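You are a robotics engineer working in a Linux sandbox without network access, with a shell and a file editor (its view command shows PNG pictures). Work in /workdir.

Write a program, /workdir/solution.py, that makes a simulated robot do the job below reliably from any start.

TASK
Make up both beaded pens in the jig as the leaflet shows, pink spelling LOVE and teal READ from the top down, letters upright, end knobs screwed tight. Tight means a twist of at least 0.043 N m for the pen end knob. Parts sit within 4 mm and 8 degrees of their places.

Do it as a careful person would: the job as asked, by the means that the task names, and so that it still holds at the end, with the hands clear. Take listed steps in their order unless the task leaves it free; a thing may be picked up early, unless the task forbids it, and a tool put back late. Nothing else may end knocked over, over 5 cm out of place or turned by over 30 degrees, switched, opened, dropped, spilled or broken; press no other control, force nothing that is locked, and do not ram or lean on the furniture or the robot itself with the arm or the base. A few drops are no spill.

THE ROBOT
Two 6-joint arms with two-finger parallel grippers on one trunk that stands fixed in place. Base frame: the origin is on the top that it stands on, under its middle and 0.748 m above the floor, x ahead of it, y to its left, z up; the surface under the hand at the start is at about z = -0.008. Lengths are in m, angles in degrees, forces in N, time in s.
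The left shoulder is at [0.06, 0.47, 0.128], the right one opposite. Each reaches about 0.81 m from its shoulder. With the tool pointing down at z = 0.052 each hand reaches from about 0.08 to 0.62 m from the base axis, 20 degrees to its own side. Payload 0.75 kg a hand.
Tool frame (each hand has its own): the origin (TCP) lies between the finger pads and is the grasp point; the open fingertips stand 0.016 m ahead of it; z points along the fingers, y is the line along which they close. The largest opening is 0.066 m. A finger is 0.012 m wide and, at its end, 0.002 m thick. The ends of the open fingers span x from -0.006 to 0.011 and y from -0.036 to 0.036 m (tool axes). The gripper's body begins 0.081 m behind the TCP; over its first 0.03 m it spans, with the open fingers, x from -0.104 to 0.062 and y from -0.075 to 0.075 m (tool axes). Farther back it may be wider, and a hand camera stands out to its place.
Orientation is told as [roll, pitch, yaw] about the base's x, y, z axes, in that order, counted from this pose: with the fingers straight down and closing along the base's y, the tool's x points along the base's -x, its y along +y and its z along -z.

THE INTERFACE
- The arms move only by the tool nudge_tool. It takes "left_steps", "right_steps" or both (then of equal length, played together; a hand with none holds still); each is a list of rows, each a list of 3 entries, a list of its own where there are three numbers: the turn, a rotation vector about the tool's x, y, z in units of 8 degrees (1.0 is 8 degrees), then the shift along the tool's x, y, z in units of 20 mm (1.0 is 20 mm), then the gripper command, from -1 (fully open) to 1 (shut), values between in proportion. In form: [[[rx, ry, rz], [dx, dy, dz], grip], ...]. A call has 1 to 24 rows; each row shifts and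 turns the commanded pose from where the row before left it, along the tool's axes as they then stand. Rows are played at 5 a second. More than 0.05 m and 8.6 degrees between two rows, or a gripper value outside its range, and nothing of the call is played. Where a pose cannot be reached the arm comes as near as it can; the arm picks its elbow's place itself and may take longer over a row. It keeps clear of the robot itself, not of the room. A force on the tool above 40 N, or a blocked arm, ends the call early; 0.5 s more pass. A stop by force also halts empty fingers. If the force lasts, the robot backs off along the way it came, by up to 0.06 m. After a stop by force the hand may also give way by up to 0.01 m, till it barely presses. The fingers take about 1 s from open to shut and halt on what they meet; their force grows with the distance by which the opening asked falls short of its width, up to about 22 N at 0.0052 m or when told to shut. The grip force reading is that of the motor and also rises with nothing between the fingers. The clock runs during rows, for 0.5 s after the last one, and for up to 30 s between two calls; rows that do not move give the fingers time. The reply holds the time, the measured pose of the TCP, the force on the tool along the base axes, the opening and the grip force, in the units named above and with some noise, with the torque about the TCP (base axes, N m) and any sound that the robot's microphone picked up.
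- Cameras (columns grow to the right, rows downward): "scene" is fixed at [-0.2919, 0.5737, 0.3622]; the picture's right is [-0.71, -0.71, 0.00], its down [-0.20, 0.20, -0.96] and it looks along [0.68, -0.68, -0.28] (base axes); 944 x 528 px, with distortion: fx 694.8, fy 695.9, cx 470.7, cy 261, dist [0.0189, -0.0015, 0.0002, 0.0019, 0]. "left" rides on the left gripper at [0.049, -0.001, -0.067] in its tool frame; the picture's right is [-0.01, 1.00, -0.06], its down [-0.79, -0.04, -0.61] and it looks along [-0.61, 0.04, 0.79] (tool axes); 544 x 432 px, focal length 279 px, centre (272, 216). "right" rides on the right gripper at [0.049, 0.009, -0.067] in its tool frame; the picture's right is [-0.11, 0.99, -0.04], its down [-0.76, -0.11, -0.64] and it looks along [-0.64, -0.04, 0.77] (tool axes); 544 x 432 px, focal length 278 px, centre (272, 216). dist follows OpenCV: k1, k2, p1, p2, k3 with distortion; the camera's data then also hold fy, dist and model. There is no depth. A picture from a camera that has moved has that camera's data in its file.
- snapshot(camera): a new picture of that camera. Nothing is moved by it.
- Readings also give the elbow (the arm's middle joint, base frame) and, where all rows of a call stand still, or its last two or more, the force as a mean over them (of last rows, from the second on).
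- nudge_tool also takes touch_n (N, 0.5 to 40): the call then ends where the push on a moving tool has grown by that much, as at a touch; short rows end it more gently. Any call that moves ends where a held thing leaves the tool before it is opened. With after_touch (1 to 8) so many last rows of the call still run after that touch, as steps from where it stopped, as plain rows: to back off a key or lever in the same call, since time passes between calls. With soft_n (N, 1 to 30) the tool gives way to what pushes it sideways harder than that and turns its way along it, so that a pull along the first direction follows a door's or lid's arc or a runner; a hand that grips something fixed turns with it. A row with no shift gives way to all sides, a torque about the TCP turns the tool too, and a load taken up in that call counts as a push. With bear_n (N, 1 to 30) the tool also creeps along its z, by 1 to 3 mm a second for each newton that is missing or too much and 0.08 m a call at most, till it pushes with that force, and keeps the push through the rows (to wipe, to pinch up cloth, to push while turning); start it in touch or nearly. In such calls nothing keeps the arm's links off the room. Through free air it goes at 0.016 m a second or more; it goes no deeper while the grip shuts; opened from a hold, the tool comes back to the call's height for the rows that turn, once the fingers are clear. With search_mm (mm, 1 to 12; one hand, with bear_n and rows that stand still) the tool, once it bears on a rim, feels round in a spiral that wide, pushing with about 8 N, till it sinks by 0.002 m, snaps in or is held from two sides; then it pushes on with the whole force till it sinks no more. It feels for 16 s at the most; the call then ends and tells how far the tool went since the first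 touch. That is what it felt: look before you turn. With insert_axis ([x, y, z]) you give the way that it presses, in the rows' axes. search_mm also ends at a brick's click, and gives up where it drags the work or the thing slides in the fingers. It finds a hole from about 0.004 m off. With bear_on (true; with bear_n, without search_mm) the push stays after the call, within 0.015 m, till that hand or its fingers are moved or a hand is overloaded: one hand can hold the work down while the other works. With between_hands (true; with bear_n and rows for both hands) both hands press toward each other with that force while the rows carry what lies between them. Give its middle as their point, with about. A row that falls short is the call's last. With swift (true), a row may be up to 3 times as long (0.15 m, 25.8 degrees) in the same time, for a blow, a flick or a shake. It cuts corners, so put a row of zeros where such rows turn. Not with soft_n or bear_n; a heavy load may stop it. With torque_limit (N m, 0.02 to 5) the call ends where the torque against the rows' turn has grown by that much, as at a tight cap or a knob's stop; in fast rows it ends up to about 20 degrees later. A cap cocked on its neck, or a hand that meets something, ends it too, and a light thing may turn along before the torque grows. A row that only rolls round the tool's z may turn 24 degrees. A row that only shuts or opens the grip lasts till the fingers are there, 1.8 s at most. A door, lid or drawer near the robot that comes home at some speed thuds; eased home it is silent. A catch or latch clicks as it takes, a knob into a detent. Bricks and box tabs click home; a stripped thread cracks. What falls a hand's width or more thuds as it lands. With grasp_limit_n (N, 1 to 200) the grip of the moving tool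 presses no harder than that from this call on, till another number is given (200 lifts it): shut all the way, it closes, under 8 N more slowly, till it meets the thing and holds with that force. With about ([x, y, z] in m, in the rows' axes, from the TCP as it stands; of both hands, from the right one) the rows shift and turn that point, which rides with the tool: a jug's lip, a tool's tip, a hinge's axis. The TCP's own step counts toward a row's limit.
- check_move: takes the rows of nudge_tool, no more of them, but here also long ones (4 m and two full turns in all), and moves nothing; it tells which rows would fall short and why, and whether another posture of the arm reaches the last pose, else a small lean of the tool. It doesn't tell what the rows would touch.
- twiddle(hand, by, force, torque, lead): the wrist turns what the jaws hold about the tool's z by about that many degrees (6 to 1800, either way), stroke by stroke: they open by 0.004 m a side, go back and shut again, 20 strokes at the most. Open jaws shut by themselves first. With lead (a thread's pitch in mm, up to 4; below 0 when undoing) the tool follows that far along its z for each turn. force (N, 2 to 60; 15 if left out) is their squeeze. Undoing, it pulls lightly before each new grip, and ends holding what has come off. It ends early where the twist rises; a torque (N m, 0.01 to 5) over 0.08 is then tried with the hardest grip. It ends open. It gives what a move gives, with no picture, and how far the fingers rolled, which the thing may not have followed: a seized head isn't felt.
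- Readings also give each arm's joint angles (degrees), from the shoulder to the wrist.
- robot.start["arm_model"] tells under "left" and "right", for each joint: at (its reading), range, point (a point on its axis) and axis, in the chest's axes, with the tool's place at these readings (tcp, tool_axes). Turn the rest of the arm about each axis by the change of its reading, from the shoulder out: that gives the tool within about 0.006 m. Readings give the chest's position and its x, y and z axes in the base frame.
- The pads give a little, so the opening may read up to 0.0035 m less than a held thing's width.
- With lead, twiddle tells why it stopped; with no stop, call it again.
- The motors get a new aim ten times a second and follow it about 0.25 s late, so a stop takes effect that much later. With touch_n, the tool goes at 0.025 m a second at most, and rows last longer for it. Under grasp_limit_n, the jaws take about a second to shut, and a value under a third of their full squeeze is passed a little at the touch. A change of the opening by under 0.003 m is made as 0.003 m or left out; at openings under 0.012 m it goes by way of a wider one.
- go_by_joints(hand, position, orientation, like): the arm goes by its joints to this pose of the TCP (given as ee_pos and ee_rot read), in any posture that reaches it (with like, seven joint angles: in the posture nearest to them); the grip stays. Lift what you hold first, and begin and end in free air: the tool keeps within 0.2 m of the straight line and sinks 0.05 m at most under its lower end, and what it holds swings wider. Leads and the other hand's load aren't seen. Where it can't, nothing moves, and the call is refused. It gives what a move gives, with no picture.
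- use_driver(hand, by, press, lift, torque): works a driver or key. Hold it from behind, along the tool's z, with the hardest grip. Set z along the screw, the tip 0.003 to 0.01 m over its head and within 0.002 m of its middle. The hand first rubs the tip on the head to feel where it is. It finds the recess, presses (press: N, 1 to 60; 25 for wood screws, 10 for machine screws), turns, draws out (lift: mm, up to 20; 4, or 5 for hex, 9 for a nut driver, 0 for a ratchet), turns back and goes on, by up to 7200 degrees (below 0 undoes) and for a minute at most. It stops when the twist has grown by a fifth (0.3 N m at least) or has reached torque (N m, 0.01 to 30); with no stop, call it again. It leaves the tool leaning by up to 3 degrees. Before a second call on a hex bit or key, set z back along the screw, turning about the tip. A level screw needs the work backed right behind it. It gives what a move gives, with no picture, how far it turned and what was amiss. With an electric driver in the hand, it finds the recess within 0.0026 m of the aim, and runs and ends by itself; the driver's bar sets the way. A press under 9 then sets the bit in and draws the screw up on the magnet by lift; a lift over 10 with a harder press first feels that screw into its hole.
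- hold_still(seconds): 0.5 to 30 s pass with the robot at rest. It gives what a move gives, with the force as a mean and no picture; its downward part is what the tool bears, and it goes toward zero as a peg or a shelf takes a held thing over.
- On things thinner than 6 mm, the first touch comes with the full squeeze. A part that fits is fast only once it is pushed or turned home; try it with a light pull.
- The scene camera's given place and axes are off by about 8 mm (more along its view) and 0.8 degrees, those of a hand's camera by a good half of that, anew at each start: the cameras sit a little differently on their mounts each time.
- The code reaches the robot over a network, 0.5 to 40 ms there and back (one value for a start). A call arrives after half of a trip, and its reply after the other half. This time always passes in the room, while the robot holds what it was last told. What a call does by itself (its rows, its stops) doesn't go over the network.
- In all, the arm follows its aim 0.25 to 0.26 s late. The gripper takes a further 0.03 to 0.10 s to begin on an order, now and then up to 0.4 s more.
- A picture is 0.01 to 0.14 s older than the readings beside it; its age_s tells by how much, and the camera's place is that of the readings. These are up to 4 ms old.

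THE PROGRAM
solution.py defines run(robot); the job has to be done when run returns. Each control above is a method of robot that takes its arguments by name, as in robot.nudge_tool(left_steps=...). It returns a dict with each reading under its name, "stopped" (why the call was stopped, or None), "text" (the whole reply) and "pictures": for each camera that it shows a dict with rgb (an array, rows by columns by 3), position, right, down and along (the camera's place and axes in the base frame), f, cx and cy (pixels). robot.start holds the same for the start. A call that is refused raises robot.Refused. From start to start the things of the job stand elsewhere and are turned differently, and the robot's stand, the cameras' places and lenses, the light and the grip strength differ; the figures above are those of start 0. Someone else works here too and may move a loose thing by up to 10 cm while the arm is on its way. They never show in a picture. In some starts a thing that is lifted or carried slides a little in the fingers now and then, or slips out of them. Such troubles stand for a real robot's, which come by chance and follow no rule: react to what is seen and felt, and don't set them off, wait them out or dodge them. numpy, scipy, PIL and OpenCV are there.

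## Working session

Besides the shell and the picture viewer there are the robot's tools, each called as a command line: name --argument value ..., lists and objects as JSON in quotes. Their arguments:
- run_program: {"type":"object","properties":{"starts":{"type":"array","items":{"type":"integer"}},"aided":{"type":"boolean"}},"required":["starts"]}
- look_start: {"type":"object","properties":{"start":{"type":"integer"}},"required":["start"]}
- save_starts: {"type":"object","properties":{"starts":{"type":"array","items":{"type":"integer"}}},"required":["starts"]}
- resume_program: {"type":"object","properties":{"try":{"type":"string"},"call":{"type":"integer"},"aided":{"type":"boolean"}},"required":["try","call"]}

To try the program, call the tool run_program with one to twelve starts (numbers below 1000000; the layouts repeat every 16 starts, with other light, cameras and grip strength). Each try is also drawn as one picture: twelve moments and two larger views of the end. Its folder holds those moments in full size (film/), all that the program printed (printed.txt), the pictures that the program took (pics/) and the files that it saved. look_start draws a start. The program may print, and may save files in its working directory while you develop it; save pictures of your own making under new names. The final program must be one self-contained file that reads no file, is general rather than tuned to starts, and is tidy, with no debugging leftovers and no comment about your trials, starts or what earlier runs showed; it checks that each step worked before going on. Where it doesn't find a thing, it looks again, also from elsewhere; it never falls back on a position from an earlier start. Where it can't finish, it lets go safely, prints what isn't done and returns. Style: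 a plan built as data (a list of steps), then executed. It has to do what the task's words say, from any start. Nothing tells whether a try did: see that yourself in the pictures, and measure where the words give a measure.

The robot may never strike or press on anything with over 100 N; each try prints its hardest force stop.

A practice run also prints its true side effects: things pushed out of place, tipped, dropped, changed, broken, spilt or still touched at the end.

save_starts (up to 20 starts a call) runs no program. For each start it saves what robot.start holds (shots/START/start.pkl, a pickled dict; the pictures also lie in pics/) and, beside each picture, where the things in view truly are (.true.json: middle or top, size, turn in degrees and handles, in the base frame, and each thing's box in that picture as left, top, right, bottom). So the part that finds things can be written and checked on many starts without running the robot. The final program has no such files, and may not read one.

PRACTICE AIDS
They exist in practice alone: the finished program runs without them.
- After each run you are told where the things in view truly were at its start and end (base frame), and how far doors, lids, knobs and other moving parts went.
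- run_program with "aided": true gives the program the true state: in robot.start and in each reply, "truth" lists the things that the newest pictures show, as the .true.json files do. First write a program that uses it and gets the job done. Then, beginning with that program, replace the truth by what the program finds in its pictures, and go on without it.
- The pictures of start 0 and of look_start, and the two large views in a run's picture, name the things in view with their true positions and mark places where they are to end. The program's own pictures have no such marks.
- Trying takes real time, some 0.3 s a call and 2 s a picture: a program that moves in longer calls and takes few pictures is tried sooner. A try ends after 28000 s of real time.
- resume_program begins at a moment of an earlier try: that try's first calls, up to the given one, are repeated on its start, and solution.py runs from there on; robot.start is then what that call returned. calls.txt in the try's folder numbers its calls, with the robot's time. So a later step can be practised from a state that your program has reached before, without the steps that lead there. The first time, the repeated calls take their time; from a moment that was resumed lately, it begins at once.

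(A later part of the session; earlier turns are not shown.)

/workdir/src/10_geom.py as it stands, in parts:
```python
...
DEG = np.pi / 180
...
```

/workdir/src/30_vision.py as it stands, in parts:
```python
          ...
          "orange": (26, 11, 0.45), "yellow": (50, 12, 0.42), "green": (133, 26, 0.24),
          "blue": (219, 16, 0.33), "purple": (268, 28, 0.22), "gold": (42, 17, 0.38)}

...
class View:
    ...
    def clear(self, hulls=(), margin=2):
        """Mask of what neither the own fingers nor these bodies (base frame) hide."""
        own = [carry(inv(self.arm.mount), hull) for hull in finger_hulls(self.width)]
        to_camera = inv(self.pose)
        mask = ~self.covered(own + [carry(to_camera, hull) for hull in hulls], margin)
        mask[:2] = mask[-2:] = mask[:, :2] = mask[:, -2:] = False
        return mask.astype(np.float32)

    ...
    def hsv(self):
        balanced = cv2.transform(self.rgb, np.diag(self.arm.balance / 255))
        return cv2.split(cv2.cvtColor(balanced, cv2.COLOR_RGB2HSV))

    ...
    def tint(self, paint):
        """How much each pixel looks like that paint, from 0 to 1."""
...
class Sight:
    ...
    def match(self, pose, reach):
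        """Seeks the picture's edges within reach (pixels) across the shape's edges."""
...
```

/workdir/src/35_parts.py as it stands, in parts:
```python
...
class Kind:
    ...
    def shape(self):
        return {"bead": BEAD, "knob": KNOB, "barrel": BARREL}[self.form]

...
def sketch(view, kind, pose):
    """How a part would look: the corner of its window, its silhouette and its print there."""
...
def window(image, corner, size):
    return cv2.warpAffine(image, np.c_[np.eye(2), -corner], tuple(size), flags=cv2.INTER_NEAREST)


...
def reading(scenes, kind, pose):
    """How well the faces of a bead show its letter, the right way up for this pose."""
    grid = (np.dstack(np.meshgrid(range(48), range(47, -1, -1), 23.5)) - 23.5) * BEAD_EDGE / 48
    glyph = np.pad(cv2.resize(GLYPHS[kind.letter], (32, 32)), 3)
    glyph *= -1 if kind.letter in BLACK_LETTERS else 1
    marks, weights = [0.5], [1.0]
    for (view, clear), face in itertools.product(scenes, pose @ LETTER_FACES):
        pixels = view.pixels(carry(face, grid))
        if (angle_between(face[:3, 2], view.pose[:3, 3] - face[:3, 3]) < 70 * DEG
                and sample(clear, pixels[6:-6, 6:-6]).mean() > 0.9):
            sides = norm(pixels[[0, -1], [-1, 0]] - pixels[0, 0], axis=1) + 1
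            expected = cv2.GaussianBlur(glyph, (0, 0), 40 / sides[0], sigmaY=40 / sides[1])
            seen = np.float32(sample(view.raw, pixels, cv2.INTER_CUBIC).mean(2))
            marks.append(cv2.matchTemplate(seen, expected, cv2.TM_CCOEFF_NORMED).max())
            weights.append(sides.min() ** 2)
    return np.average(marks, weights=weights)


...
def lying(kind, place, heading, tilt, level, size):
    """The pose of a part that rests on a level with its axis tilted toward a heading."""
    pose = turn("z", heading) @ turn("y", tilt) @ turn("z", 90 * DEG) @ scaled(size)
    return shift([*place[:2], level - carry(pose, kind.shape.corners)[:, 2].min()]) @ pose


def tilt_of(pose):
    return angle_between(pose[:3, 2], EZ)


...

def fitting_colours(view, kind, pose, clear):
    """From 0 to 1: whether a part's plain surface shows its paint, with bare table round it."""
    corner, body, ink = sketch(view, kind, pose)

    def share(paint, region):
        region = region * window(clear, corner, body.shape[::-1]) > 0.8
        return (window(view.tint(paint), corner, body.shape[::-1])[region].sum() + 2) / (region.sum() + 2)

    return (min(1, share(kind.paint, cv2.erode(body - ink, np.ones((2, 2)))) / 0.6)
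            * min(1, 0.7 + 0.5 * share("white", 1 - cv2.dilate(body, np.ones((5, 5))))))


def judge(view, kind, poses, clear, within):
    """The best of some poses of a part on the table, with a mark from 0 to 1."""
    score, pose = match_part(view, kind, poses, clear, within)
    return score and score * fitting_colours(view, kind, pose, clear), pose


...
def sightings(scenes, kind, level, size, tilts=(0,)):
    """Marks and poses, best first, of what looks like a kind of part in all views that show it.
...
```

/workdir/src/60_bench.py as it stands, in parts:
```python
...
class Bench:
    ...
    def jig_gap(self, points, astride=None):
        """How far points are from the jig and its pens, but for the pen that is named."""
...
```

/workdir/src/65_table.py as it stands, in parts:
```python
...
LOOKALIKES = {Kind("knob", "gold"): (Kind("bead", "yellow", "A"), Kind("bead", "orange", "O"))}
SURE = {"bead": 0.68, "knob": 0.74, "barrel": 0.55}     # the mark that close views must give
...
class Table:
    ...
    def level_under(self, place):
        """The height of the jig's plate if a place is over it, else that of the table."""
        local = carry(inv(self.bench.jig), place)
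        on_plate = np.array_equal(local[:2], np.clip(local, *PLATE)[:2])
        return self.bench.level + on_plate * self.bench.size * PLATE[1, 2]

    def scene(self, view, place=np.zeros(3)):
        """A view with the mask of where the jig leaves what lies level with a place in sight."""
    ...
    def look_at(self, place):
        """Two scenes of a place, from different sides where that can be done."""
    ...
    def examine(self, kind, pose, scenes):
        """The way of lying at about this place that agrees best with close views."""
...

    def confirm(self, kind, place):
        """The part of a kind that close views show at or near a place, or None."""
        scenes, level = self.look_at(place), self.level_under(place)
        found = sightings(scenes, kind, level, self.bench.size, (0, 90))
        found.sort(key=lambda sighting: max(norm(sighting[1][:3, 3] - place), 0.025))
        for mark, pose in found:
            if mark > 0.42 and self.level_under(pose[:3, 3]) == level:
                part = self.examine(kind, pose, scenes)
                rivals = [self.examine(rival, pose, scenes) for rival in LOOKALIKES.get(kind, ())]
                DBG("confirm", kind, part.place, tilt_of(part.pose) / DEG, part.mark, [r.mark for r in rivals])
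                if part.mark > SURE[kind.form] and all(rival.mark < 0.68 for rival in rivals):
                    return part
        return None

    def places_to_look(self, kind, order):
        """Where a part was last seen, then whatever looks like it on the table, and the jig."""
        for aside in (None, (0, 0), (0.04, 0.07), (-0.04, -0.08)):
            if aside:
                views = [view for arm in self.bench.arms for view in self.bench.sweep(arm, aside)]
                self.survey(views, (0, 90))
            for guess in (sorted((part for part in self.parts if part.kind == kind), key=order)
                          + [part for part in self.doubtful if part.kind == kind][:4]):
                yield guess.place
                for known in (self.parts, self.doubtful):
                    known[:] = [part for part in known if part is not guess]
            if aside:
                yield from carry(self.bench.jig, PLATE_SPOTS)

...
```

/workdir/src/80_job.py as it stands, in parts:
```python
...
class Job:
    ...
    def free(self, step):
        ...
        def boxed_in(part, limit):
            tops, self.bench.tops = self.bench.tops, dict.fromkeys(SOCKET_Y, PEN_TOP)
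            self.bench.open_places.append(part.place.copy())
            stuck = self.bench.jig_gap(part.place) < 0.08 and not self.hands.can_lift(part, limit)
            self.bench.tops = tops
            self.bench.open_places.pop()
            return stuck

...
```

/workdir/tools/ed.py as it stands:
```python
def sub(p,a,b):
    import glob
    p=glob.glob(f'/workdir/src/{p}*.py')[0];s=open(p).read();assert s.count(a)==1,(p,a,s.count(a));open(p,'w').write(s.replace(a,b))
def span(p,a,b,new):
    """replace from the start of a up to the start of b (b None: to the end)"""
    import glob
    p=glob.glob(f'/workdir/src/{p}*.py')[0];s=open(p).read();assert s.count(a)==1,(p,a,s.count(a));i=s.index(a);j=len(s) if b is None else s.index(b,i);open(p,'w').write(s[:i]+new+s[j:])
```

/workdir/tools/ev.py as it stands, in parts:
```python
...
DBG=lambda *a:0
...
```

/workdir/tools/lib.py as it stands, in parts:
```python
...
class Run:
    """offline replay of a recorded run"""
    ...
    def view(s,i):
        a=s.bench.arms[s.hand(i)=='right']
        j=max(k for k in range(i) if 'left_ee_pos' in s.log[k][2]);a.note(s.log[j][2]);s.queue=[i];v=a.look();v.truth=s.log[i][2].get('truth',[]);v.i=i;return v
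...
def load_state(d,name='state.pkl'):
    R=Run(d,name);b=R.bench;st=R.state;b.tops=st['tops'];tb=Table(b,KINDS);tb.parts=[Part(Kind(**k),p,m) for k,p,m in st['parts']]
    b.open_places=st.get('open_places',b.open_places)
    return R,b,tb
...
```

```bash
cd /workdir && ls runs | tail -40 | tr '\n' ' '; echo; grep -h "confirm gold knob" runs/03[0-9]_*/dbg.txt | awk '{print}' | cut -c1-120 | head -80
```

```text
015_start1 015_start10 015_start3 015_start4 016_start4 017_start4 018_start4 019_start4 020_start4 021_start3 022_start4 023_start4 024_start4 025_start4 026_start4 027_start4 028_start0 028_start1 028_start11 028_start3 029_start1 029_start2 030_start0 030_start11 030_start14 030_start3 030_start4 030_start5 030_start7 030_start8 032_start7 033_start7 034_start0 034_start10 034_start12 034_start2 034_start3 034_start5 034_start6 034_start9 
#148 confirm gold knob [0.459 0.06 0.002] 0.002 0.888 (0.411 0.117)
#794 confirm gold knob [0.087 0.173 0.001] 0.001 0.879 (0.334 0.059)
#1259 confirm gold knob [0.459 0.061 0.001] 0.003 0.869 (0.304 0.08)
#920 confirm gold knob [0.422 0.248 0.] 0.004 0.868 (0.318 0.092)
#1209 confirm gold knob [0.448 -0.042 0.001] 0.008 0.834 (0.438 0.1)
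#152 confirm gold knob [0.422 -0.116 0.003] 0.003 0.9 (0.384 0.044)
#762 confirm gold knob [0.239 -0.08 0.002] 0.002 0.898 (0.336 0.061)
#1039 confirm gold knob [0.53 0.114 0.003] 0.002 0.886 (0.334 0.079)
#1082 confirm gold knob [0.2 -0.04 0.002] 0.002 0.89 (0.317 0.08)
#743 confirm gold knob [0.208 -0.039 0.] 0.003 0.906 (0.253 0.167)
#1057 confirm gold knob [0.206 0.284 0.] 0.002 0.855 (0.32 0.134)
#98 confirm gold knob [0.447 0.029 0.002] 0.003 0.916 (0.382 0.081)
#839 confirm gold knob [0.388 0.324 0.001] 0.002 0.917 (0.403 0.081)
#1121 confirm gold knob [0.16 0. 0.001] 0.004 0.912 (0.369 0.069)
#828 confirm gold knob [0.408 0.033 0.] 0.005 0.909 (0.36 0.19)
#1319 confirm gold knob [0.399 0.181 0.] 0.002 0.895 (0.378 0.315)
#680 confirm gold knob [0.366 0.142 0.] 0.001 0.88 (0.338 0.134)
#998 confirm gold knob [0.26 0.246 0.002] 0.002 0.499 (0.174 0.284)
#998 confirm gold knob [0.272 0.25 0.001] 90.002 0.456 (0.151 0.201)
#998 confirm gold knob [0.216 0.25 0.001] 89.999 0.471 (0.138 0.253)
#998 confirm gold knob [0.21 0.243 0.001] 89.999 0.475 (0.177 0.323)
#998 confirm gold knob [0.335 0.258 0.001] 89.997 0.573 (0.221 0.287)
#998 confirm gold knob [0.195 0.317 0.001] 90. 0.414 (0.273 0.377)
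#998 confirm gold knob [0.38 0.343 0.002] 0.001 0.617 (0.2 0.303)
#1002 confirm gold knob [0.344 0.262 0.001] 89.999 0.5 (0.191 0.31)
#1002 confirm gold knob [0.273 0.248 0.002] 0.001 0.484 (0.235 0.285)
#1002 confirm gold knob [0.38 0.344 0.002] 0.002 0.602 (0.173 0.331)
#1002 confirm gold knob [0.219 0.251 0.002] 0.001 0.722 (0.234 0.449)
#1002 confirm gold knob [0.212 -0.01 0.001] 89.999 0.544 (0.444 0.397)
#1006 confirm gold knob [0.22 0.252 0.002] 0.004 0.51 (0.235 0.284)
#1006 confirm gold knob [0.259 0.246 0.002] 0.001 0.536 (0.109 0.213)
#1006 confirm gold knob [0.257 0.32 0.001] 89.999 0.541 (0.152 0.229)
#1046 confirm gold knob [0.22 0.252 0.002] 0.003 0.511 (0.279 0.283)
#1046 confirm gold knob [0.259 0.245 0.002] 0.002 0.521 (0.239 0.245)
#1046 confirm gold knob [0.256 0.322 0.001] 89.999 0.543 (0.284 0.291)
#1050 confirm gold knob [0.191 0.329 0.001] 89.997 0.482 (0.288 0.211)
#1050 confirm gold knob [0.218 0.252 0.002] 0.001 0.596 (0.269 0.349)
#1050 confirm gold knob [0.209 0.239 0.003] 0.001 0.555 (0.141 0.271)
#1050 confirm gold knob [0.264 0.332 0.001] 90.001 0.559 (0.28 0.307)
#1050 confirm gold knob [0.237 0.389 0.002] 0.001 0.566 (0.266 0.433)
#1050 confirm gold knob [0.271 0.251 0.003] 0.002 0.609 (0.247 0.297)
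#1050 confirm gold knob [0.388 0.389 0.002] 0.001 0.529 (0.27 0.094)
#1054 confirm gold knob [0.184 0.394 0.001] 90. 0.524 (0.349 0.359)
#1054 confirm gold knob [0.19 0.328 0.001] 90. 0.473 (0.348 0.413)
#1054 confirm gold knob [0.237 0.389 0.002] 0.001 0.666 (0.295 0.468)
#1054 confirm gold knob [0.259 0.327 0.001] 90.002 0.787 (0.302 0.501)
#1063 confirm gold knob [0.265 0.333 0.001] 90. 0.496 (0.132 0.229)
#1063 confirm gold knob [0.238 0.389 0.001] 89.998 0.387 (0.279 0.374)
#1063 confirm gold knob [0.193 0.328 0.001] 90. 0.747 (0.267 0.323)
#1071 confirm gold knob [0.192 0.329 0.001] 89.999 0.513 (0.315 0.338)
#1071 confirm gold knob [0.185 0.393 0.001] 89.999 0.423 (0.299 0.323)
#1071 confirm gold knob [0.262 0.332 0.001] 90.002 0.642 (0.176 0.28)
#1071 confirm gold knob [0.237 0.389 0.002] 0.003 0.604 (0.207 0.265)
#1071 confirm gold knob [0.219 0.25 0.002] 0.001 0.625 (0.167 0.292)
#1071 confirm gold knob [0.275 0.248 0.002] 0.001 0.569 (0.294 0.309)
#1071 confirm gold knob [0.337 0.254 0.002] 0. 0.517 (0.262 0.302)
#1071 confirm gold knob [0.344 0.262 0.003] 0.002 0.533 (0.123 0.363)
#1071 confirm gold knob [0.328 0.433 0.002] 0.001 0.751 (0.281 0.402)
#1091 confirm gold knob [0.327 0.458 0.002] 0.001 0.491 (0.226 0.224)
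#1091 confirm gold knob [0.387 0.406 0.003] 0.001 0.551 (0.239 0.257)
#1091 confirm gold knob [0.25 0.376 0.002] 0.001 0.596 (0.202 0.397)
#1091 confirm gold knob [0.394 0.344 0.002] 0. 0.542 (0.309 0.37)
#1091 confirm gold knob [0.334 0.256 0.002] 0.001 0.592 (0.291 0.422)
#1091 confirm gold knob [0.546 0.392 0.001] 89.999 0.532 (0.223 0.358)
#1095 confirm gold knob [0.185 0.394 0.001] 90. 0.44 (0.15 0.259)
#1095 confirm gold knob [0.194 0.328 0.001] 89.999 0.561 (0.26 0.326)
#1095 confirm gold knob [0.237 0.389 0.002] 0.002 0.577 (0.165 0.358)
#1095 confirm gold knob [0.265 0.333 0.003] 0.001 0.6 (0.24 0.337)
#1095 confirm gold knob [0.219 0.253 0.002] 0.001 0.637 (0.368 0.334)
#1095 confirm gold knob [0.272 0.251 0.002] 0.001 0.606 (0.277 0.372)
#1095 confirm gold knob [0.333 0.466 0.002] 0.001 0.497 (0.299 0.22)
#1095 confirm gold knob [0.337 0.251 0.002] 0.001 0.585 (0.351 0.471)
#1095 confirm gold knob [0.378 0.342 0.002] 0.001 0.703 (0.33 0.397)
#1095 confirm gold knob [0.345 0.263 0.002] 0.001 0.578 (0.258 0.304)
#1099 confirm gold knob [0.271 0.248 0.001] 90. 0.469 (0.192 0.203)
#1099 confirm gold knob [0.26 0.248 0.001] 90. 0.496 (0.167 0.253)
#1099 confirm gold knob [0.217 0.252 0.001] 90. 0.492 (0.181 0.252)
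#1099 confirm gold knob [0.211 0.243 0.001] 89.999 0.509 (0.262 0.329)
#1099 confirm gold knob [0.336 0.258 0.001] 89.999 0.578 (0.223 0.262)
#1099 confirm gold knob [0.194 0.317 0.001] 90. 0.448 (0.271 0.402)
```

```bash
cd /workdir && cat tools/lib.py; cat tools/ed.py; cat tools/g.sh; cat exp/e13.py; ls exp tools
```

```text
import glob,pickle,time,sys,os
exec(''.join(open(f).read() for f in sorted(glob.glob('/workdir/src/[0-9]*.py'))))
np.set_printoptions(suppress=True,linewidth=200)
class Fake:
    def __init__(s,L): s.start=L[0];s.cur=L[0]
    def snapshot(s,camera): return s.cur
def montage(ims,cols,out='/workdir/v/a.png'):
    H=max(i.shape[0] for i in ims);W=max(i.shape[1] for i in ims)
    ims=[np.pad(i,((0,H-i.shape[0]),(0,W-i.shape[1]),(0,0))) for i in ims]
    while len(ims)%cols: ims.append(ims[0]*0)
    cv2.imwrite(out,np.vstack([np.hstack(ims[i:i+cols]) for i in range(0,len(ims),cols)]))
def _f(a):
    if isinstance(a,(float,np.floating)): return f'{a:.3f}'.rstrip('0')
    if isinstance(a,np.ndarray): return '['+' '.join(_f(x) for x in a.ravel().astype(float))+']'
    if isinstance(a,(list,tuple)): return '('+' '.join(_f(x) for x in a)+')'
    return str(a)
def DBG(*a): print(*[_f(x) for x in a])
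class Run:
    """offline replay of a recorded run"""
    def __init__(s,d,state='state.pkl'):
        d=d if os.path.isdir(d) else '/workdir/runs/'+d
        s.dir=d;s.log=pickle.load(open(d+'/log.pkl','rb'))
        files=sorted(glob.glob(d+'/pics/*.png'),key=lambda f:int(os.path.basename(f).split('_')[0]))
        s.snaps=[i for i,l in enumerate(s.log) if l[0]=='snapshot']
        s.file=dict(zip(s.snaps,files[-len(s.snaps):]))
        s.start=s.log[0][2];s.queue=[1,2];s.bench=b=Bench(s)
        if os.path.exists(d+'/'+state):
            s.state=st=pickle.load(open(d+'/'+state,'rb'))
            for a,v in zip(b.arms,st['arms']): a.__dict__.update(v)
            b.jig,b.level,b.size=st['jig'],st['level'],st['size']
    def snapshot(s,camera):
        i=s.queue.pop(0);p=dict(s.log[i][2]['pictures'][camera]);p['rgb']=cv2.imread(s.file[i])[...,::-1].copy()
        return {'pictures':{camera:p}}
    def hand(s,i): return s.log[i][1]['camera']
    def view(s,i):
        a=s.bench.arms[s.hand(i)=='right']
        j=max(k for k in range(i) if 'left_ee_pos' in s.log[k][2]);a.note(s.log[j][2]);s.queue=[i];v=a.look();v.truth=s.log[i][2].get('truth',[]);v.i=i;return v
def draw(v,items=(),scale=1,box=None):
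    """items: (shape, base pose) ; returns bgr image turned upright"""
    im=np.clip(v.rgb[...,::-1],0,255).astype(np.uint8)
    x0,y0=0,0
    if box is not None:
        c,r=box;x0,y0=int(c[0]-r),int(c[1]-r);im=np.pad(im,((400,400),(400,400),(0,0)))[max(y0+400,0):max(y0+400,0)+2*r,max(x0+400,0):max(x0+400,0)+2*r]
    im=cv2.resize(im,None,fx=scale,fy=scale,interpolation=cv2.INTER_CUBIC)
    for sh,P in items:
        if isinstance(sh,np.ndarray): px=v.pixels(carry(P,sh.reshape(-1,3)))
        else:
            C=inv(v.pose)@P;pts,_,_,w=sh.outline(inv(C)[:3,3]);px=v.project(carry(C,pts[w>0]))
        for p in px:
            u,w=np.round((p-[x0,y0]+.5)*scale-.5).astype(int)
            if 0<=u<im.shape[1]-1 and 0<=w<im.shape[0]-1: im[w:w+1+(scale>1),u:u+1+(scale>1)]=(0,255,0)
    return im[::-1,::-1].copy()
LET=dict(red='L',orange='O',purple='V',white='E',blue='R',yellow='A',green='D')
def kind_of(t):
    c=t['name'].split()[0]
    return Kind('knob','gold') if 'knob' in t['name'] else Kind('bead',c,LET[c]) if 'bead' in t['name'] else Kind('barrel',c) if 'barrel' in t['name'] else None
KINDS=[Kind('barrel','pink'),Kind('barrel','teal')]+[Kind('bead',c,l) for c,l in LET.items()]+[Kind('bead','white','E')]+[Kind('knob','gold')]*2
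def layout(s):
    jig,T=pickle.load(open('/workdir/tools/layouts.pkl','rb'))[s]
    if s==14: jig[:2]=.37,-.11
    if s==4: jig[3]=-.11
    b=Bench(Fake([pickle.load(open(f'/workdir/shots/{s}/start.pkl','rb'))]));b.jig,b.level,b.size=jig_pose(jig),jig[2],jig[4]
    tb=Table(b,KINDS);rest=[t for t in T if 'rest' in t['name']][0]
    for t in T:
        k=kind_of(t)
        if not k: continue
        if k.form=='barrel':
            h=wrap(rest['yaw']+90,180)-90;P=lying(k,t['centre'],h*DEG,90*DEG,b.level+.011,b.size)@shift(-.0265*EZ)
        else: P=lying(k,t['centre'],t['yaw']*DEG,0,b.level,b.size)
        tb.parts.append(Part(k,P,1))
    return b,tb
def load_state(d,name='state.pkl'):
    R=Run(d,name);b=R.bench;st=R.state;b.tops=st['tops'];tb=Table(b,KINDS);tb.parts=[Part(Kind(**k),p,m) for k,p,m in st['parts']]
    b.open_places=st.get('open_places',b.open_places)
    return R,b,tb
def why(b,tb,part,n=8):
    rows=[]
    for arm,(tool,rank) in itertools.product(b.arms,grasps(part,False)):
        way=[tool,tool@shift(-.025*EZ),tool@shift(-.05*EZ),shift(.01*EZ)@tool];q=np.array([arm.joints_for(p) for p in way])
        jr=min(map(joint_room,q))/DEG;r0=b.room(arm,q,-2*MM,None,GAP)/MM;r1=b.room(arm,q,-2*MM,tb.things(but=part),GAP)/MM
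        rows.append((min(jr-1,r1.min()-2),arm.hand,round(heading_of(-tool[:,0])/DEG),rank,jr,r0,r1))
    for r in sorted(rows,key=lambda r:-r[0])[:n]: DBG(*r)
def sub(p,a,b):
    import glob
    p=glob.glob(f'/workdir/src/{p}*.py')[0];s=open(p).read();assert s.count(a)==1,(p,a,s.count(a));open(p,'w').write(s.replace(a,b))
def span(p,a,b,new):
    """replace from the start of a up to the start of b (b None: to the end)"""
    import glob
    p=glob.glob(f'/workdir/src/{p}*.py')[0];s=open(p).read();assert s.count(a)==1,(p,a,s.count(a));i=s.index(a);j=len(s) if b is None else s.index(b,i);open(p,'w').write(s[:i]+new+s[j:])
#!/bin/bash
# usage: g.sh 028_0 from to  -> dbg lines between calls
awk -v a=$2 -v b=$3 '{n=substr($1,2)+0; if (n>=a && n<=b) print}' runs/${1/_/_start}/dbg.txt | cut -c1-${4:-190}
def run(robot):
    job=restore_job(robot,'030_start7',23)
    for s in PLAN[24:]: job.carry_out(s)
    job.withdraw()
exp:
e1.py
e10.py
e11.py
e12.py
e13.py
e2.py
e3.py
e4.py
e5.py
e6.py
e7.py
e8.py
e9.py

tools:
a1.py
a2.py
build.py
c1.py
dbg.py
drawlay.py
ed.py
ev.py
ev2.py
ev3.py
f1.py
fin.py
g.sh
hue.py
hue2.py
j.py
j1.py
j2.py
j3.py
lay.py
layouts.pkl
lib.py
m.py
mkcrops.py
mklay.py
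recal.py
s.py
t1.py
t10.py
t11.py
t12.py
t13.py
t14.py
t15.py
t16.py
t17.py
t18.py
t19.py
t2.py
t20.py
t21.py
t22.py
t23.py
t24.py
t25.py
t26.py
t27.py
t3.py
t30.py
t31.py
t4.py
t5.py
t6.py
t7.py
t8.py
t9.py
tq.py
tr.py
```

```bash
cd /workdir && cat tools/s.py && python tools/s.py 3 1 034_10:1052,1054,1069,1071,678,680
```

```text
# usage: s.py cols scale run:call[,call..] ...  -> montage of the snapshots at (or last before) these calls
import sys,glob,pickle,os,cv2,numpy as np
cols=int(sys.argv[1]);sc=float(sys.argv[2]);ims=[]
for spec in sys.argv[3:]:
    d,calls=spec.split(':');d='/workdir/runs/'+d.replace('_','_start');log=pickle.load(open(d+'/log.pkl','rb'))
    files=sorted(glob.glob(d+'/pics/*.png'),key=lambda f:int(os.path.basename(f).split('_')[0]))
    snaps=[i for i,l in enumerate(log) if l[0]=='snapshot'];F=dict(zip(snaps,files[-len(snaps):]))
    for c in calls.split(','):
        i=max(k for k in snaps if k<=int(c));im=cv2.imread(F[i])
        if log[i][1]['camera']!='scene': im=im[::-1,::-1].copy()
        im=cv2.resize(im,None,fx=sc,fy=sc,interpolation=cv2.INTER_CUBIC if sc>1 else cv2.INTER_AREA)
        cv2.putText(im,f'{spec.split(":")[0]} #{i}',(3,14),0,.45,(255,255,0),1);ims.append(im)
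H=max(i.shape[0] for i in ims);W=max(i.shape[1] for i in ims)
ims=[np.pad(i,((0,H-i.shape[0]),(0,W-i.shape[1]),(0,0))) for i in ims]
while len(ims)%cols: ims.append(ims[0]*0)
cv2.imwrite('/workdir/v/a.png',np.vstack([np.hstack(ims[i:i+cols]) for i in range(0,len(ims),cols)]))
```

View /workdir/v/a.png

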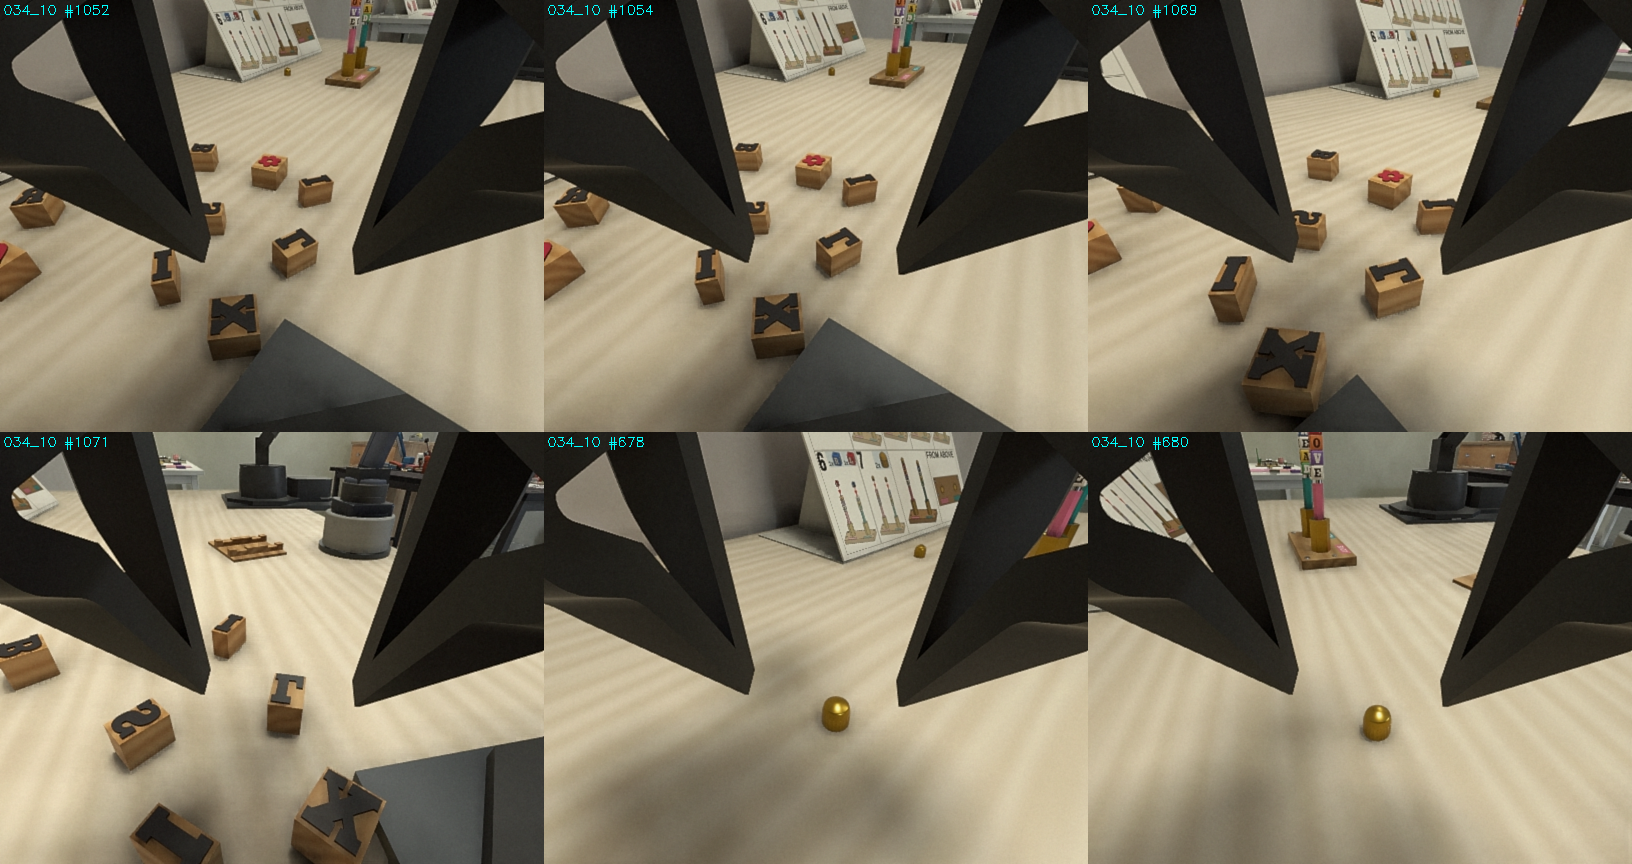

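```bash
cd /workdir && cat > tools/kn.py <<'EOF'
exec(open('/workdir/tools/lib.py').read())
import re
from multiprocessing import Pool
def one(d):
    out=[]
    try: R=Run(d,'s10.pkl')
    except Exception as e: return out
    b=R.bench
    if b.jig is None: return out
    n=0
    for l in open(f'/workdir/runs/{d}/dbg.txt'):
        m=re.match(r'#(\d+) confirm gold knob \[(.*?)\] (\S+) (\S+)',l)
        if not m: continue
        i=int(m[1]);p=np.array(m[2].split(),float);tilt=float(m[3]);mark=float(m[4])
        if mark<.6: continue
        k=Kind('knob','gold');res=[]
        for j in [s for s in R.snaps if s<=i][-2:]:
            v=R.view(j);P=lying(k,p,0,0,b.level,b.size);c,body,ink=sketch(v,k,P);cl=window(v.clear(),c,body.shape[::-1])
            reg=(cv2.erode(body,np.ones((3,3)))*cl)>.9
            if reg.sum()<10: continue
            h,s,val=[window(x,c,body.shape[::-1])[reg] for x in v.hsv()]
            H,S,V=v.hsv();g=v.clear()>0
            res.append(f'h{np.median(h):.0f} s{np.percentile(s,25):.2f}/{np.median(s):.2f} v{np.median(val)/np.median(V[g]):.2f} (g h{np.median(H[g]):.0f} s{np.median(S[g]):.2f})')
        out.append(f'{d} {i} {mark:.2f} '+' | '.join(res))
    return out
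if __name__=='__main__':
    ds=[os.path.basename(d) for d in sorted(glob.glob('/workdir/runs/03[04]_*'))]
    for o in Pool(8).map(one,ds):
        for l in o[:2] if len(o)<8 else o[:16]: print(l)
EOF
python tools/kn.py; nproc
```

```text
030_start11 148 0.89 h45 s0.69/0.75 v0.80 (g h58 s0.12) | h44 s0.75/0.79 v0.85 (g h58 s0.12)
030_start11 794 0.88 h45 s0.66/0.76 v0.70 (g h61 s0.10) | h46 s0.64/0.76 v0.70 (g h64 s0.10)
030_start14 920 0.87 h43 s0.68/0.81 v0.59 (g h324 s0.09) | h42 s0.73/0.83 v0.52 (g h328 s0.09)
030_start14 1209 0.83 h46 s0.62/0.77 v0.64 (g h220 s0.19) | h46 s0.68/0.77 v0.53 (g h253 s0.13)
030_start4 152 0.90 h43 s0.76/0.82 v0.71 (g h49 s0.14) | h44 s0.76/0.81 v0.65 (g h47 s0.15)
030_start4 762 0.90 h44 s0.74/0.81 v0.66 (g h50 s0.13) | h43 s0.75/0.82 v0.67 (g h50 s0.13)
030_start7 743 0.91 h39 s0.67/0.72 v0.76 (g h22 s0.06) | h39 s0.66/0.72 v0.74 (g h25 s0.06)
030_start7 1057 0.85 h39 s0.63/0.72 v0.73 (g h28 s0.07) | h39 s0.62/0.72 v0.77 (g h28 s0.06)
030_start8 98 0.92 h45 s0.74/0.82 v0.64 (g h31 s0.11) | h45 s0.72/0.80 v0.73 (g h26 s0.11)
030_start8 839 0.92 h45 s0.74/0.82 v0.60 (g h25 s0.12) | h44 s0.68/0.80 v0.74 (g h25 s0.11)
034_start0 828 0.91 h45 s0.74/0.81 v0.63 (g h82 s0.08) | h45 s0.74/0.80 v0.62 (g h87 s0.07)
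034_start0 1319 0.90 h45 s0.72/0.81 v0.62 (g h88 s0.07) | h45 s0.65/0.78 v0.76 (g h91 s0.07)
034_start10 680 0.88 h42 s0.65/0.76 v0.63 (g h37 s0.08) | h42 s0.62/0.76 v0.64 (g h37 s0.07)
034_start10 998 0.62 h30 s0.45/0.47 v0.74 (g h35 s0.08)
034_start10 1002 0.60 h31 s0.43/0.46 v0.70 (g h36 s0.09)
034_start10 1002 0.72 h29 s0.55/0.56 v0.51 (g h35 s0.08)
034_start10 1050 0.61 h31 s0.47/0.49 v0.56 (g h35 s0.08) | h31 s0.48/0.50 v0.61 (g h35 s0.08)
034_start10 1054 0.67 h30 s0.48/0.52 v0.44 (g h36 s0.08) | h30 s0.48/0.51 v0.43 (g h36 s0.08)
034_start10 1054 0.79 h31 s0.46/0.48 v0.57 (g h36 s0.08) | h31 s0.46/0.49 v0.58 (g h36 s0.08)
034_start10 1063 0.75 h30 s0.39/0.48 v0.42 (g h35 s0.09) | h30 s0.53/0.55 v0.48 (g h35 s0.08)
034_start10 1071 0.64 h31 s0.44/0.46 v0.53 (g h35 s0.08) | h31 s0.43/0.45 v0.63 (g h35 s0.08)
034_start10 1071 0.60 h31 s0.45/0.49 v0.41 (g h35 s0.08) | h222 s0.03/0.04 v0.24 (g h35 s0.08)
034_start10 1071 0.62 h30 s0.46/0.48 v0.65 (g h35 s0.08) | h29 s0.49/0.54 v0.65 (g h35 s0.08)
034_start10 1071 0.75 h29 s0.51/0.53 v0.64 (g h35 s0.08)
034_start10 1095 0.60 h31 s0.46/0.47 v0.61 (g h36 s0.08) | h31 s0.45/0.47 v0.63 (g h36 s0.08)
034_start10 1095 0.64 h29 s0.47/0.53 v0.56 (g h36 s0.08)
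034_start10 1095 0.61 h31 s0.48/0.51 v0.56 (g h36 s0.08)
034_start10 1095 0.70 h30 s0.45/0.47 v0.73 (g h36 s0.08)
034_start12 822 0.89 h40 s0.69/0.77 v0.61 (g h59 s0.19) | h40 s0.65/0.74 v0.75 (g h59 s0.19)
034_start12 1147 0.88 h40 s0.68/0.76 v0.74 (g h59 s0.19) | h41 s0.62/0.69 v0.71 (g h59 s0.19)
034_start2 752 0.92 h39 s0.70/0.77 v0.80 (g h40 s0.15) | h39 s0.69/0.75 v0.76 (g h40 s0.15)
034_start2 1104 0.90 h39 s0.69/0.77 v0.75 (g h40 s0.15) | h39 s0.67/0.75 v0.80 (g h40 s0.15)
034_start3 782 0.87 h38 s0.67/0.73 v0.67 (g h60 s0.15) | h39 s0.65/0.71 v0.61 (g h61 s0.14)
034_start3 1103 0.86 h38 s0.65/0.73 v0.58 (g h62 s0.13) | h37 s0.65/0.73 v0.71 (g h62 s0.12)
034_start5 864 0.89 h43 s0.74/0.82 v0.63 (g h24 s0.10) | h43 s0.73/0.83 v0.60 (g h25 s0.10)
034_start5 1178 0.89 h43 s0.67/0.77 v0.59 (g h26 s0.03) | h43 s0.64/0.75 v0.61 (g h34 s0.03)
034_start6 757 0.94 h42 s0.75/0.80 v0.74 (g h55 s0.17) | h42 s0.73/0.80 v0.80 (g h55 s0.16)
034_start6 1041 0.94 h42 s0.75/0.81 v0.76 (g h56 s0.16) | h42 s0.75/0.80 v0.79 (g h56 s0.16)
034_start9 754 0.91 h42 s0.69/0.75 v0.70 (g h32 s0.17) | h42 s0.68/0.73 v0.76 (g h32 s0.16)
034_start9 1276 0.92 h42 s0.71/0.75 v0.68 (g h31 s0.18) | h42 s0.67/0.73 v0.77 (g h31 s0.17)
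2
```

```bash
cd /workdir && cat tools/ev.py; echo ------; cat tools/ev2.py; echo -----; cat tools/t31.py; echo ----; cat tools/t18.py; cat tools/build.py
```

```text
exec(open('/workdir/tools/lib.py').read())
DBG=lambda *a:0
for d in sys.argv[1:]:
    d=d.replace('_','_start');R=Run(d,'state.pkl' if d<'02' else 's0.pkl');b=R.bench;tb=Table(b,KINDS);t0=time.time()
    vs=[R.view(i) for i in R.snaps[6:] if i<=R.state['call']]
    T={(t['name'],round(t['yaw']/5)):t for v in vs[:12] for t in v.truth if kind_of(t)}
    tb.survey(vs[:12] if 'ALL' not in os.environ else vs);out=[];used=[]
    for t in T.values():
        k=kind_of(t);c=[p for p in tb.parts+tb.doubtful if p.kind==k and norm(p.place-t['centre'])<(.04 if k.form=='barrel' else .012)];used+=c
        out.append(k.paint[:2]+(f'{100*c[0].mark:.0f}'+'!'*(c[0] in tb.doubtful) if c else '--'))
    F={}
    for p in tb.parts+tb.doubtful:
        if p not in used: F[p.kind.paint[:2]]=max(F.get(p.kind.paint[:2],(0,)),(round(100*p.mark),'%.2f,%.2f'%tuple(p.place[:2])))
    print(d,*sorted(out),'| false',*[f'{k}{v[0]}@{v[1]}' for k,v in F.items() if v[0]>50],f'{time.time()-t0:.0f}s',flush=True)
------
# marks of true table parts in close views: true pose, and upside down
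exec(open('/workdir/tools/lib.py').read())
import collections
res=collections.defaultdict(list)
for d in sys.argv[1:]:
    d=d.replace('_','_start');R=Run(d,'s0.pkl' if os.path.exists(f'/workdir/runs/{d}/s0.pkl') else 'state.pkl');b=R.bench;tb=Table(b,KINDS)
    for i in R.snaps[6:][::max(1,len(R.snaps)//90)]:
        v=R.view(i);sc=tb.scene(v)
        for t in v.truth:
            k=kind_of(t)
            if not k or k.form=='barrel' or t['centre'][2]>b.level+.012 or t['tilt']>3: continue
            P=lying(k,t['centre'],t['yaw']*DEG,0,b.level,b.size)
            if norm(P[:3,3]-v.pose[:3,3])>.23 or sample(sc[1],v.pixels(carry(P@scaled(1.6),k.shape.corners))).min()<.9: continue
            m,Q=judge(v,k,[P],sc[1],8*MM);p=Part(k,Q,0);tb.measure(p,[sc]);Q=p.pose
            res[k.paint].append((m,judge(v,k,[Q],sc[1],MM)[0]-judge(v,k,[Q@turn('x',np.pi)],sc[1],MM)[0],d[:4]+d[9:]+f':{i}'))
for k,r in res.items():
    m=np.array([x[0] for x in r]);g=np.array([x[1] for x in r])
    DBG(k,len(r),np.percentile(m,[0,5,25,50]),'flip',np.percentile(g,[0,5,25,50]),[r[i][2] for i in np.argsort(m)[:3]])
-----
exec(open('/workdir/tools/lib.py').read())
for s in map(int,sys.argv[1:]):
    b,tb=layout(s);H=Hands(b,tb);out=[]
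    for p in tb.parts:
        if p.kind.form=='barrel': continue
        r=[]
        for top in (SOCKET_TOP,PEN_TOP):
            b.tops=dict.fromkeys(SOCKET_Y,top);b.open_places=[np.zeros(3)];o=sorted(x[0] for x in tb.outlooks(p.place));b.open_places=[p.place]
            h=H.choose(p,Target(lambda _:[p.pose],.012));r+=[round(h.strain) if h else 99,len(o),round(o[1]) if len(o)>1 else 99]
        if r[3]>6 or r[5]>14: out.append(f'{p.kind.paint[:3]} g{b.jig_gap(p.place)*1000:.0f} {r}')
    print(s,*out)
----
exec(open('/workdir/tools/lib.py').read())
DBG=lambda *a:0
Table.bare=lambda s,p,sc:True
def desc(h):
    t=h.part.pose@h.grasp;g=h.tool_for(h.goal);l=lambda t:round(np.arctan2(-t[2,0],-t[2,2])/DEG)
    return f'{h.arm.hand[0].upper()}{l(t)}'+'n'*int(h.opening<.024)+'s'*int(norm(rotvec(h.grasp@h.in_hand))>.1)+(f'>{round(angle_between(g[:3,2],-EZ)/DEG)}' if abs(abs(l(t))-angle_between(g[:3,2],-EZ)/DEG)>1.6 else '')+(f'[{h.strain:.0f}]' if h.strain>8 else '')
for s in map(int,sys.argv[1:]) if sys.argv[1:] else range(16):
    b,tb=layout(s);J=Job.__new__(Job);J.bench,J.table=b,tb;H=J.hands=Hands(b,tb);out=[];t0=time.time()
    def find(kind,order):
        p=min((p for p in tb.parts if p.kind==kind),key=order);b.open_places.append(p.place.copy());return p
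    def relay(part,T,limit=np.inf):
        h=H.choose_relay(part,T,limit)
        if h: out.append(f'({part.kind.paint[:2]}:{desc(h)})');part.pose=h.goal
        else: out.append(f'({part.kind.paint[:2]}:none)')
        return h is not None
    H.take=lambda h:0
    tb.find=find;H.relay=relay
    for st in PLAN:
        if st.action=='tighten' or not any(p.kind==st.kind for p in tb.parts): continue
        if st.action=='free': J.free(st);continue
        T=J.target(st);h=H.fetch(st.kind,T);part=h.part
        out.append(st.kind.paint[:2]+':'+(desc(h) if h else 'XXXXX'));tb.parts.remove(part);b.tops[st.pen]=PEN_TOP
        if st.action=='start' and h:
            tips=J.on_axis(st.pen,st.height-1.5*MM)[:3,3]
            ways=[(arm,lean,sum(J.stroke(arm,hand_pose(tips,arm.bearing(tips),lean*DEG),st),[])) for arm in b.arms for lean in (0,8,15,22,29,36)]
            arm,lean,path=max(ways,key=lambda way:len(way[2])-.2*way[1]);out.append(f'<{7*len(J.stroke(h.arm,h.tool_for(h.goal,.004),st)[1])},{arm.hand[0]}{lean},{7*len(path)},{joint_room(arm.joints_for(arm.pose_at(path[len(path)//2])@shift(-.025*EZ)))/DEG:.0f}>')
    print(s,*out,f'{time.time()-t0:.0f}s',flush=True)
# usage: build.py [exp file]  -> solution.py ; with --final strips the DBG lines
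import sys,glob,re
src=''.join(open(f).read() for f in sorted(glob.glob('/workdir/src/[0-9]*.py')))
if '--final' in sys.argv:
    src=''.join(l for l in src.splitlines(True) if not l.lstrip().startswith('DBG'))
    src=src.rstrip()+'\n'
else:
    src+=open('/workdir/tools/dbg.py').read()
    if len(sys.argv)>1: src+=open(sys.argv[1]).read()
    src+='\n_run=run\ndef run(robot):\n    r=Rec(robot)\n    try: _run(r)\n    except Exception:\n        import traceback;DBG(traceback.format_exc()[-900:]);print("CRASH")\n    finally: r.save()\n'
compile(src,'solution.py','exec')
open('/workdir/solution.py','w').write(src)
```

```bash
cd /workdir && cp -r src old/src_034b && cat > /tmp/e.py <<'EOF'
exec(open('/workdir/tools/ed.py').read())
sub('80',"jig_gap(part.place) < 0.08","jig_gap(part.place) < 0.13")
sub('30','''"gold": (42, 17, 0.38)}''','''"gold": (42, 17, 0.38),
          "deep gold": (43, 15, 0.57)}''')
span('35','def fitting_colours','def judge','''def fitting_colours(view, kind, pose, clear):
    """From 0 to 1: whether a part's plain surface shows its paint, with bare table round it."""
    corner, body, ink = sketch(view, kind, pose)

    def share(paint, region):
        region = region * window(clear, corner, body.shape[::-1]) > 0.8
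        painted = window(view.tint(paint), corner, body.shape[::-1])[region]
        return (painted.sum() + 2) / (len(painted) + 2)

    plain = "deep gold" if kind.paint == "gold" else kind.paint
    return (min(1, share(plain, cv2.erode(body - ink, np.ones((2, 2)))) / 0.6)
            * min(1, 0.7 + 0.5 * share("white", 1 - cv2.dilate(body, np.ones((5, 5))))))


''')
sub('35',"marks, weights = [0.5], [1.0]","marks, weights = [0.6], [1.0]")
span('65','    def confirm','    def places_to_look','''    def confirm(self, kind, place):
        """The part of a kind that close views show at or near a place, or None."""
        scenes, level = self.look_at(place), self.level_under(place)
        found = sightings(scenes, kind, level, self.bench.size, (0, 90))
        found.sort(key=lambda sighting: max(norm(sighting[1][:3, 3] - place), 0.025))
        for mark, pose in found:
            if mark < 0.42 or self.level_under(pose[:3, 3]) != level:
                continue
            part, close = self.examine(kind, pose, scenes), scenes
            if part.mark > SURE[kind.form] - 0.1 and norm((part.place - place)[:2]) > 0.035:
                close = self.look_at(part.place) or scenes
                part = self.examine(kind, part.pose, close)
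            rivals = (self.examine(rival, part.pose, close) for rival in LOOKALIKES.get(kind, ()))
            DBG("confirm", kind, part.place, tilt_of(part.pose) / DEG, part.mark)
            if part.mark > SURE[kind.form] and all(rival.mark < SURE["bead"] for rival in rivals):
                return part
        return None

''')
EOF
python /tmp/e.py && (python tools/ev.py 034_10 034_0 034_3 034_12 030_7 030_14 > /tmp/o1.txt & python tools/ev.py 034_2 034_5 034_6 034_9 030_11 030_4 030_8 > /tmp/o2.txt; wait; cat /tmp/o1.txt /tmp/o2.txt)
```

```text
034_start10 bl66 go79 go84 gr69 or71 pi84 pu68 re74 te80 wh75 wh81 ye66 | false 6s
034_start0 bl78 go85 go89 gr79 or74 pi87 pu80 re82 te85 wh83 wh84 ye77 | false 4s
034_start3 bl76 go85 go86 gr81 or78 pi81 pu77 re75 te84 wh83 wh86 ye78 | false 6s
034_start12 bl75 go84 go85 gr77 or85 pi71 pu87 re81 te77 wh78 wh86 ye84 | false go61@0.57,-0.00 wh51@0.56,0.08 4s
030_start7 bl72 go80 go86 gr77 or81 pi75 pu80 re79 te85 wh79 wh83 ye86 | false 5s
030_start14 bl71 go65 go66 gr70 or74 pi83 pu73 re69 te86 wh74 wh78 ye62 | false pi59@0.56,-0.28 te53@0.56,-0.33 6s
034_start2 bl62 go86 go87 gr70 or67 pi80 pu74 re80 te84 wh78 wh81 ye71 | false 5s
034_start5 bl79 go85 go87 gr70 or81 pi82 pu75 re79 te81 wh77 wh82 ye79 | false wh55@0.58,-0.12 5s
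034_start6 bl74 go89 go93 gr77 or81 pi84 pu76 re77 te87 wh83 wh85 ye76 | false wh53@0.55,-0.24 5s
034_start9 bl73 go90 go90 gr80 or74 pi83 pu83 re80 te87 wh85 wh88 ye81 | false go52@0.56,0.01 wh51@0.55,-0.02 4s
030_start11 bl69 go86 go87 gr76 or84 pi76 pu73 re76 te81 wh84 wh85 ye78 | false pi58@0.54,-0.11 5s
030_start4 bl72 go85 go87 gr68 or74 pi80 pu72 re78 te83 wh81 wh83 ye80 | false 5s
030_start8 bl76 go86 go89 gr74 or87 pi84 pu70 re88 te87 wh82 wh87 ye75 | false 4s
```

```bash
cd /workdir && cat > /tmp/t.py <<'EOF'
exec(open('/workdir/tools/lib.py').read())
R,b,tb=load_state('034_start10','s20.pkl');k=Kind('knob','gold');_D=DBG;DBG=lambda *a:0
for ii in ((678,680),(1052,1054),(1069,1071),(1093,1095)):
    sc=[tb.scene(R.view(i)) for i in ii];t=time.time()
    f=sightings(sc,k,b.level,b.size,(0,90))
    _D(ii,[(m,tb.examine(k,p,sc).mark) for m,p in f if m>.3],time.time()-t)
EOF
python /tmp/t.py; sed -i "s/st.action=='tighten' or/st.action in('tighten','square') or/" tools/t18.py; (python tools/t18.py 0 1 2 3 4 5 6 7 > /tmp/o1.txt & python tools/t18.py 8 9 10 11 12 13 14 15 > /tmp/o2.txt; wait; cat /tmp/o1.txt /tmp/o2.txt)
```

```text
(678 680) ((0.786 0.88)) 0.235
(1052 1054) () 0.467
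(1069 1071) () 0.483
(1093 1095) () 0.373
0 (pu:L15) (ye:R-15) pi:L-30>60 te:L-30>60 wh:R35 gr:R25 pu:L25 ye:R25 or:R25 wh:R5 re:R25 bl:R15 go:L15 <56,l22,147,40> go:L35 <42,r0,329,26> 8s
1 pi:R-30>60 te:R-30>60 wh:R25 gr:R25 pu:R15 ye:R25 or:R25 wh:R15 re:R-15 bl:R25 go:R15 <161,r0,329,35> go:R15 <175,r0,329,35> 7s
2 pi:L-30>60 te:L-30>60 wh:R25 gr:R15 pu:L35 ye:R15 or:R25 wh:R25 re:R25 bl:R25 go:L25 <42,r15,175,35> go:L42 <28,r0,329,27> 4s
3 (re:R25) pi:L-30>60 te:L-30>60 wh:R42 gr:R25 pu:L15 ye:R25 or:R25 wh:R25 re:L15 bl:L25 go:L15 <112,l0,329,18> go:L25 <56,r8,175,24> 5s
4 (wh:R15) pi:L-30>60 te:L-30>60 wh:R25 gr:R15 pu:R25 ye:R15 or:R5 wh:R25 re:R15 bl:R35 go:R5 <161,r0,329,26> (go:L25) go:R15 <168,r0,329,33> 9s
5 (or:R15) pi:L-30>60 te:L-10>80[8] wh:R25 gr:R25 pu:R25 ye:R25 or:R25 wh:R25 re:R25 bl:R25 go:R15 <112,r0,329,16> go:R15 <175,r0,329,29> 5s
6 pi:L-30>60 te:L-30>60 wh:L25 gr:R25 pu:L15 ye:R25 or:L25 wh:R25 re:R35 bl:R25 go:L15 <98,l0,329,14> go:L25 <49,r22,175,45> 5s
7 (gr:R35) pi:L-20>70 te:L-30>60 wh:L15 gr:R25 pu:R-30 ye:R25 or:L25 wh:R25 re:R35 bl:R25 go:L15 <119,l0,329,21> go:L25 <63,r15,161,33> 5s
8 (go:L15) pi:L-30>60 te:L-30>60 wh:L15 gr:R25 (pu:R15) pu:L25 ye:L15 (or:R15) or:L25 wh:R-15[9] re:R35[10] bl:R25 go:L15 <147,l0,329,25> go:L25 <70,l29,161,43> 7s
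9 pi:L-30>60 te:L-30>60 wh:R35 gr:R25 pu:L25 ye:R25 or:R25 wh:R25 re:L25 bl:R25 go:L25 <63,r22,147,39> go:L35 <35,r0,329,24> 4s
10 pi:R-30>60 te:R-30>60 wh:R25 gr:R25 pu:R25 ye:R25 or:R25 wh:R25 re:R25 bl:R35 go:R35 <112,r0,329,32> go:R15 <154,r0,329,36> 5s
11 (or:L5n[12]) pi:L-30>60 te:L-20>70 wh:L5 gr:R25 (pu:R5) pu:L15 ye:L15 or:L15 wh:L25 re:R25 bl:R25 go:L15 <105,l0,329,20> go:L25 <56,r0,329,8> 10s
12 (re:R15ns[12]) pi:L-30>60 te:L-30>60 wh:L25 gr:R25 pu:R-30[11] ye:R25 or:R-30[11] wh:L25 re:L25 bl:R25 go:L15 <119,l0,329,23> go:L25 <63,l29,147,42> 6s
13 (gr:R15) pi:L-30>60 te:L-30>60 wh:R35 gr:R15 pu:R-30[10] ye:R25 or:R25 wh:R25 re:R25 bl:R25 go:L15 <63,l22,161,43> go:L35 <42,r0,329,19> 5s
14 (bl:R15) (go:R25) pi:L-30>60 te:L-30>60 wh:L35 gr:R15 pu:R25 ye:R25 or:L35[8] wh:R15 re:R15 bl:R15 go:R15 <126,r0,329,20> go:L42[10] <0,r0,329,32> 8s
15 pi:L-30>60 te:L-20>70 wh:L25 gr:R25 pu:L35 or:R-30[8] wh:R25 re:R35 bl:R25 go:L15 <77,l15,175,35> go:L35 <49,r8,175,23> 3s
```

```bash
cd /workdir && python tools/build.py
```

```text
(no output)
```

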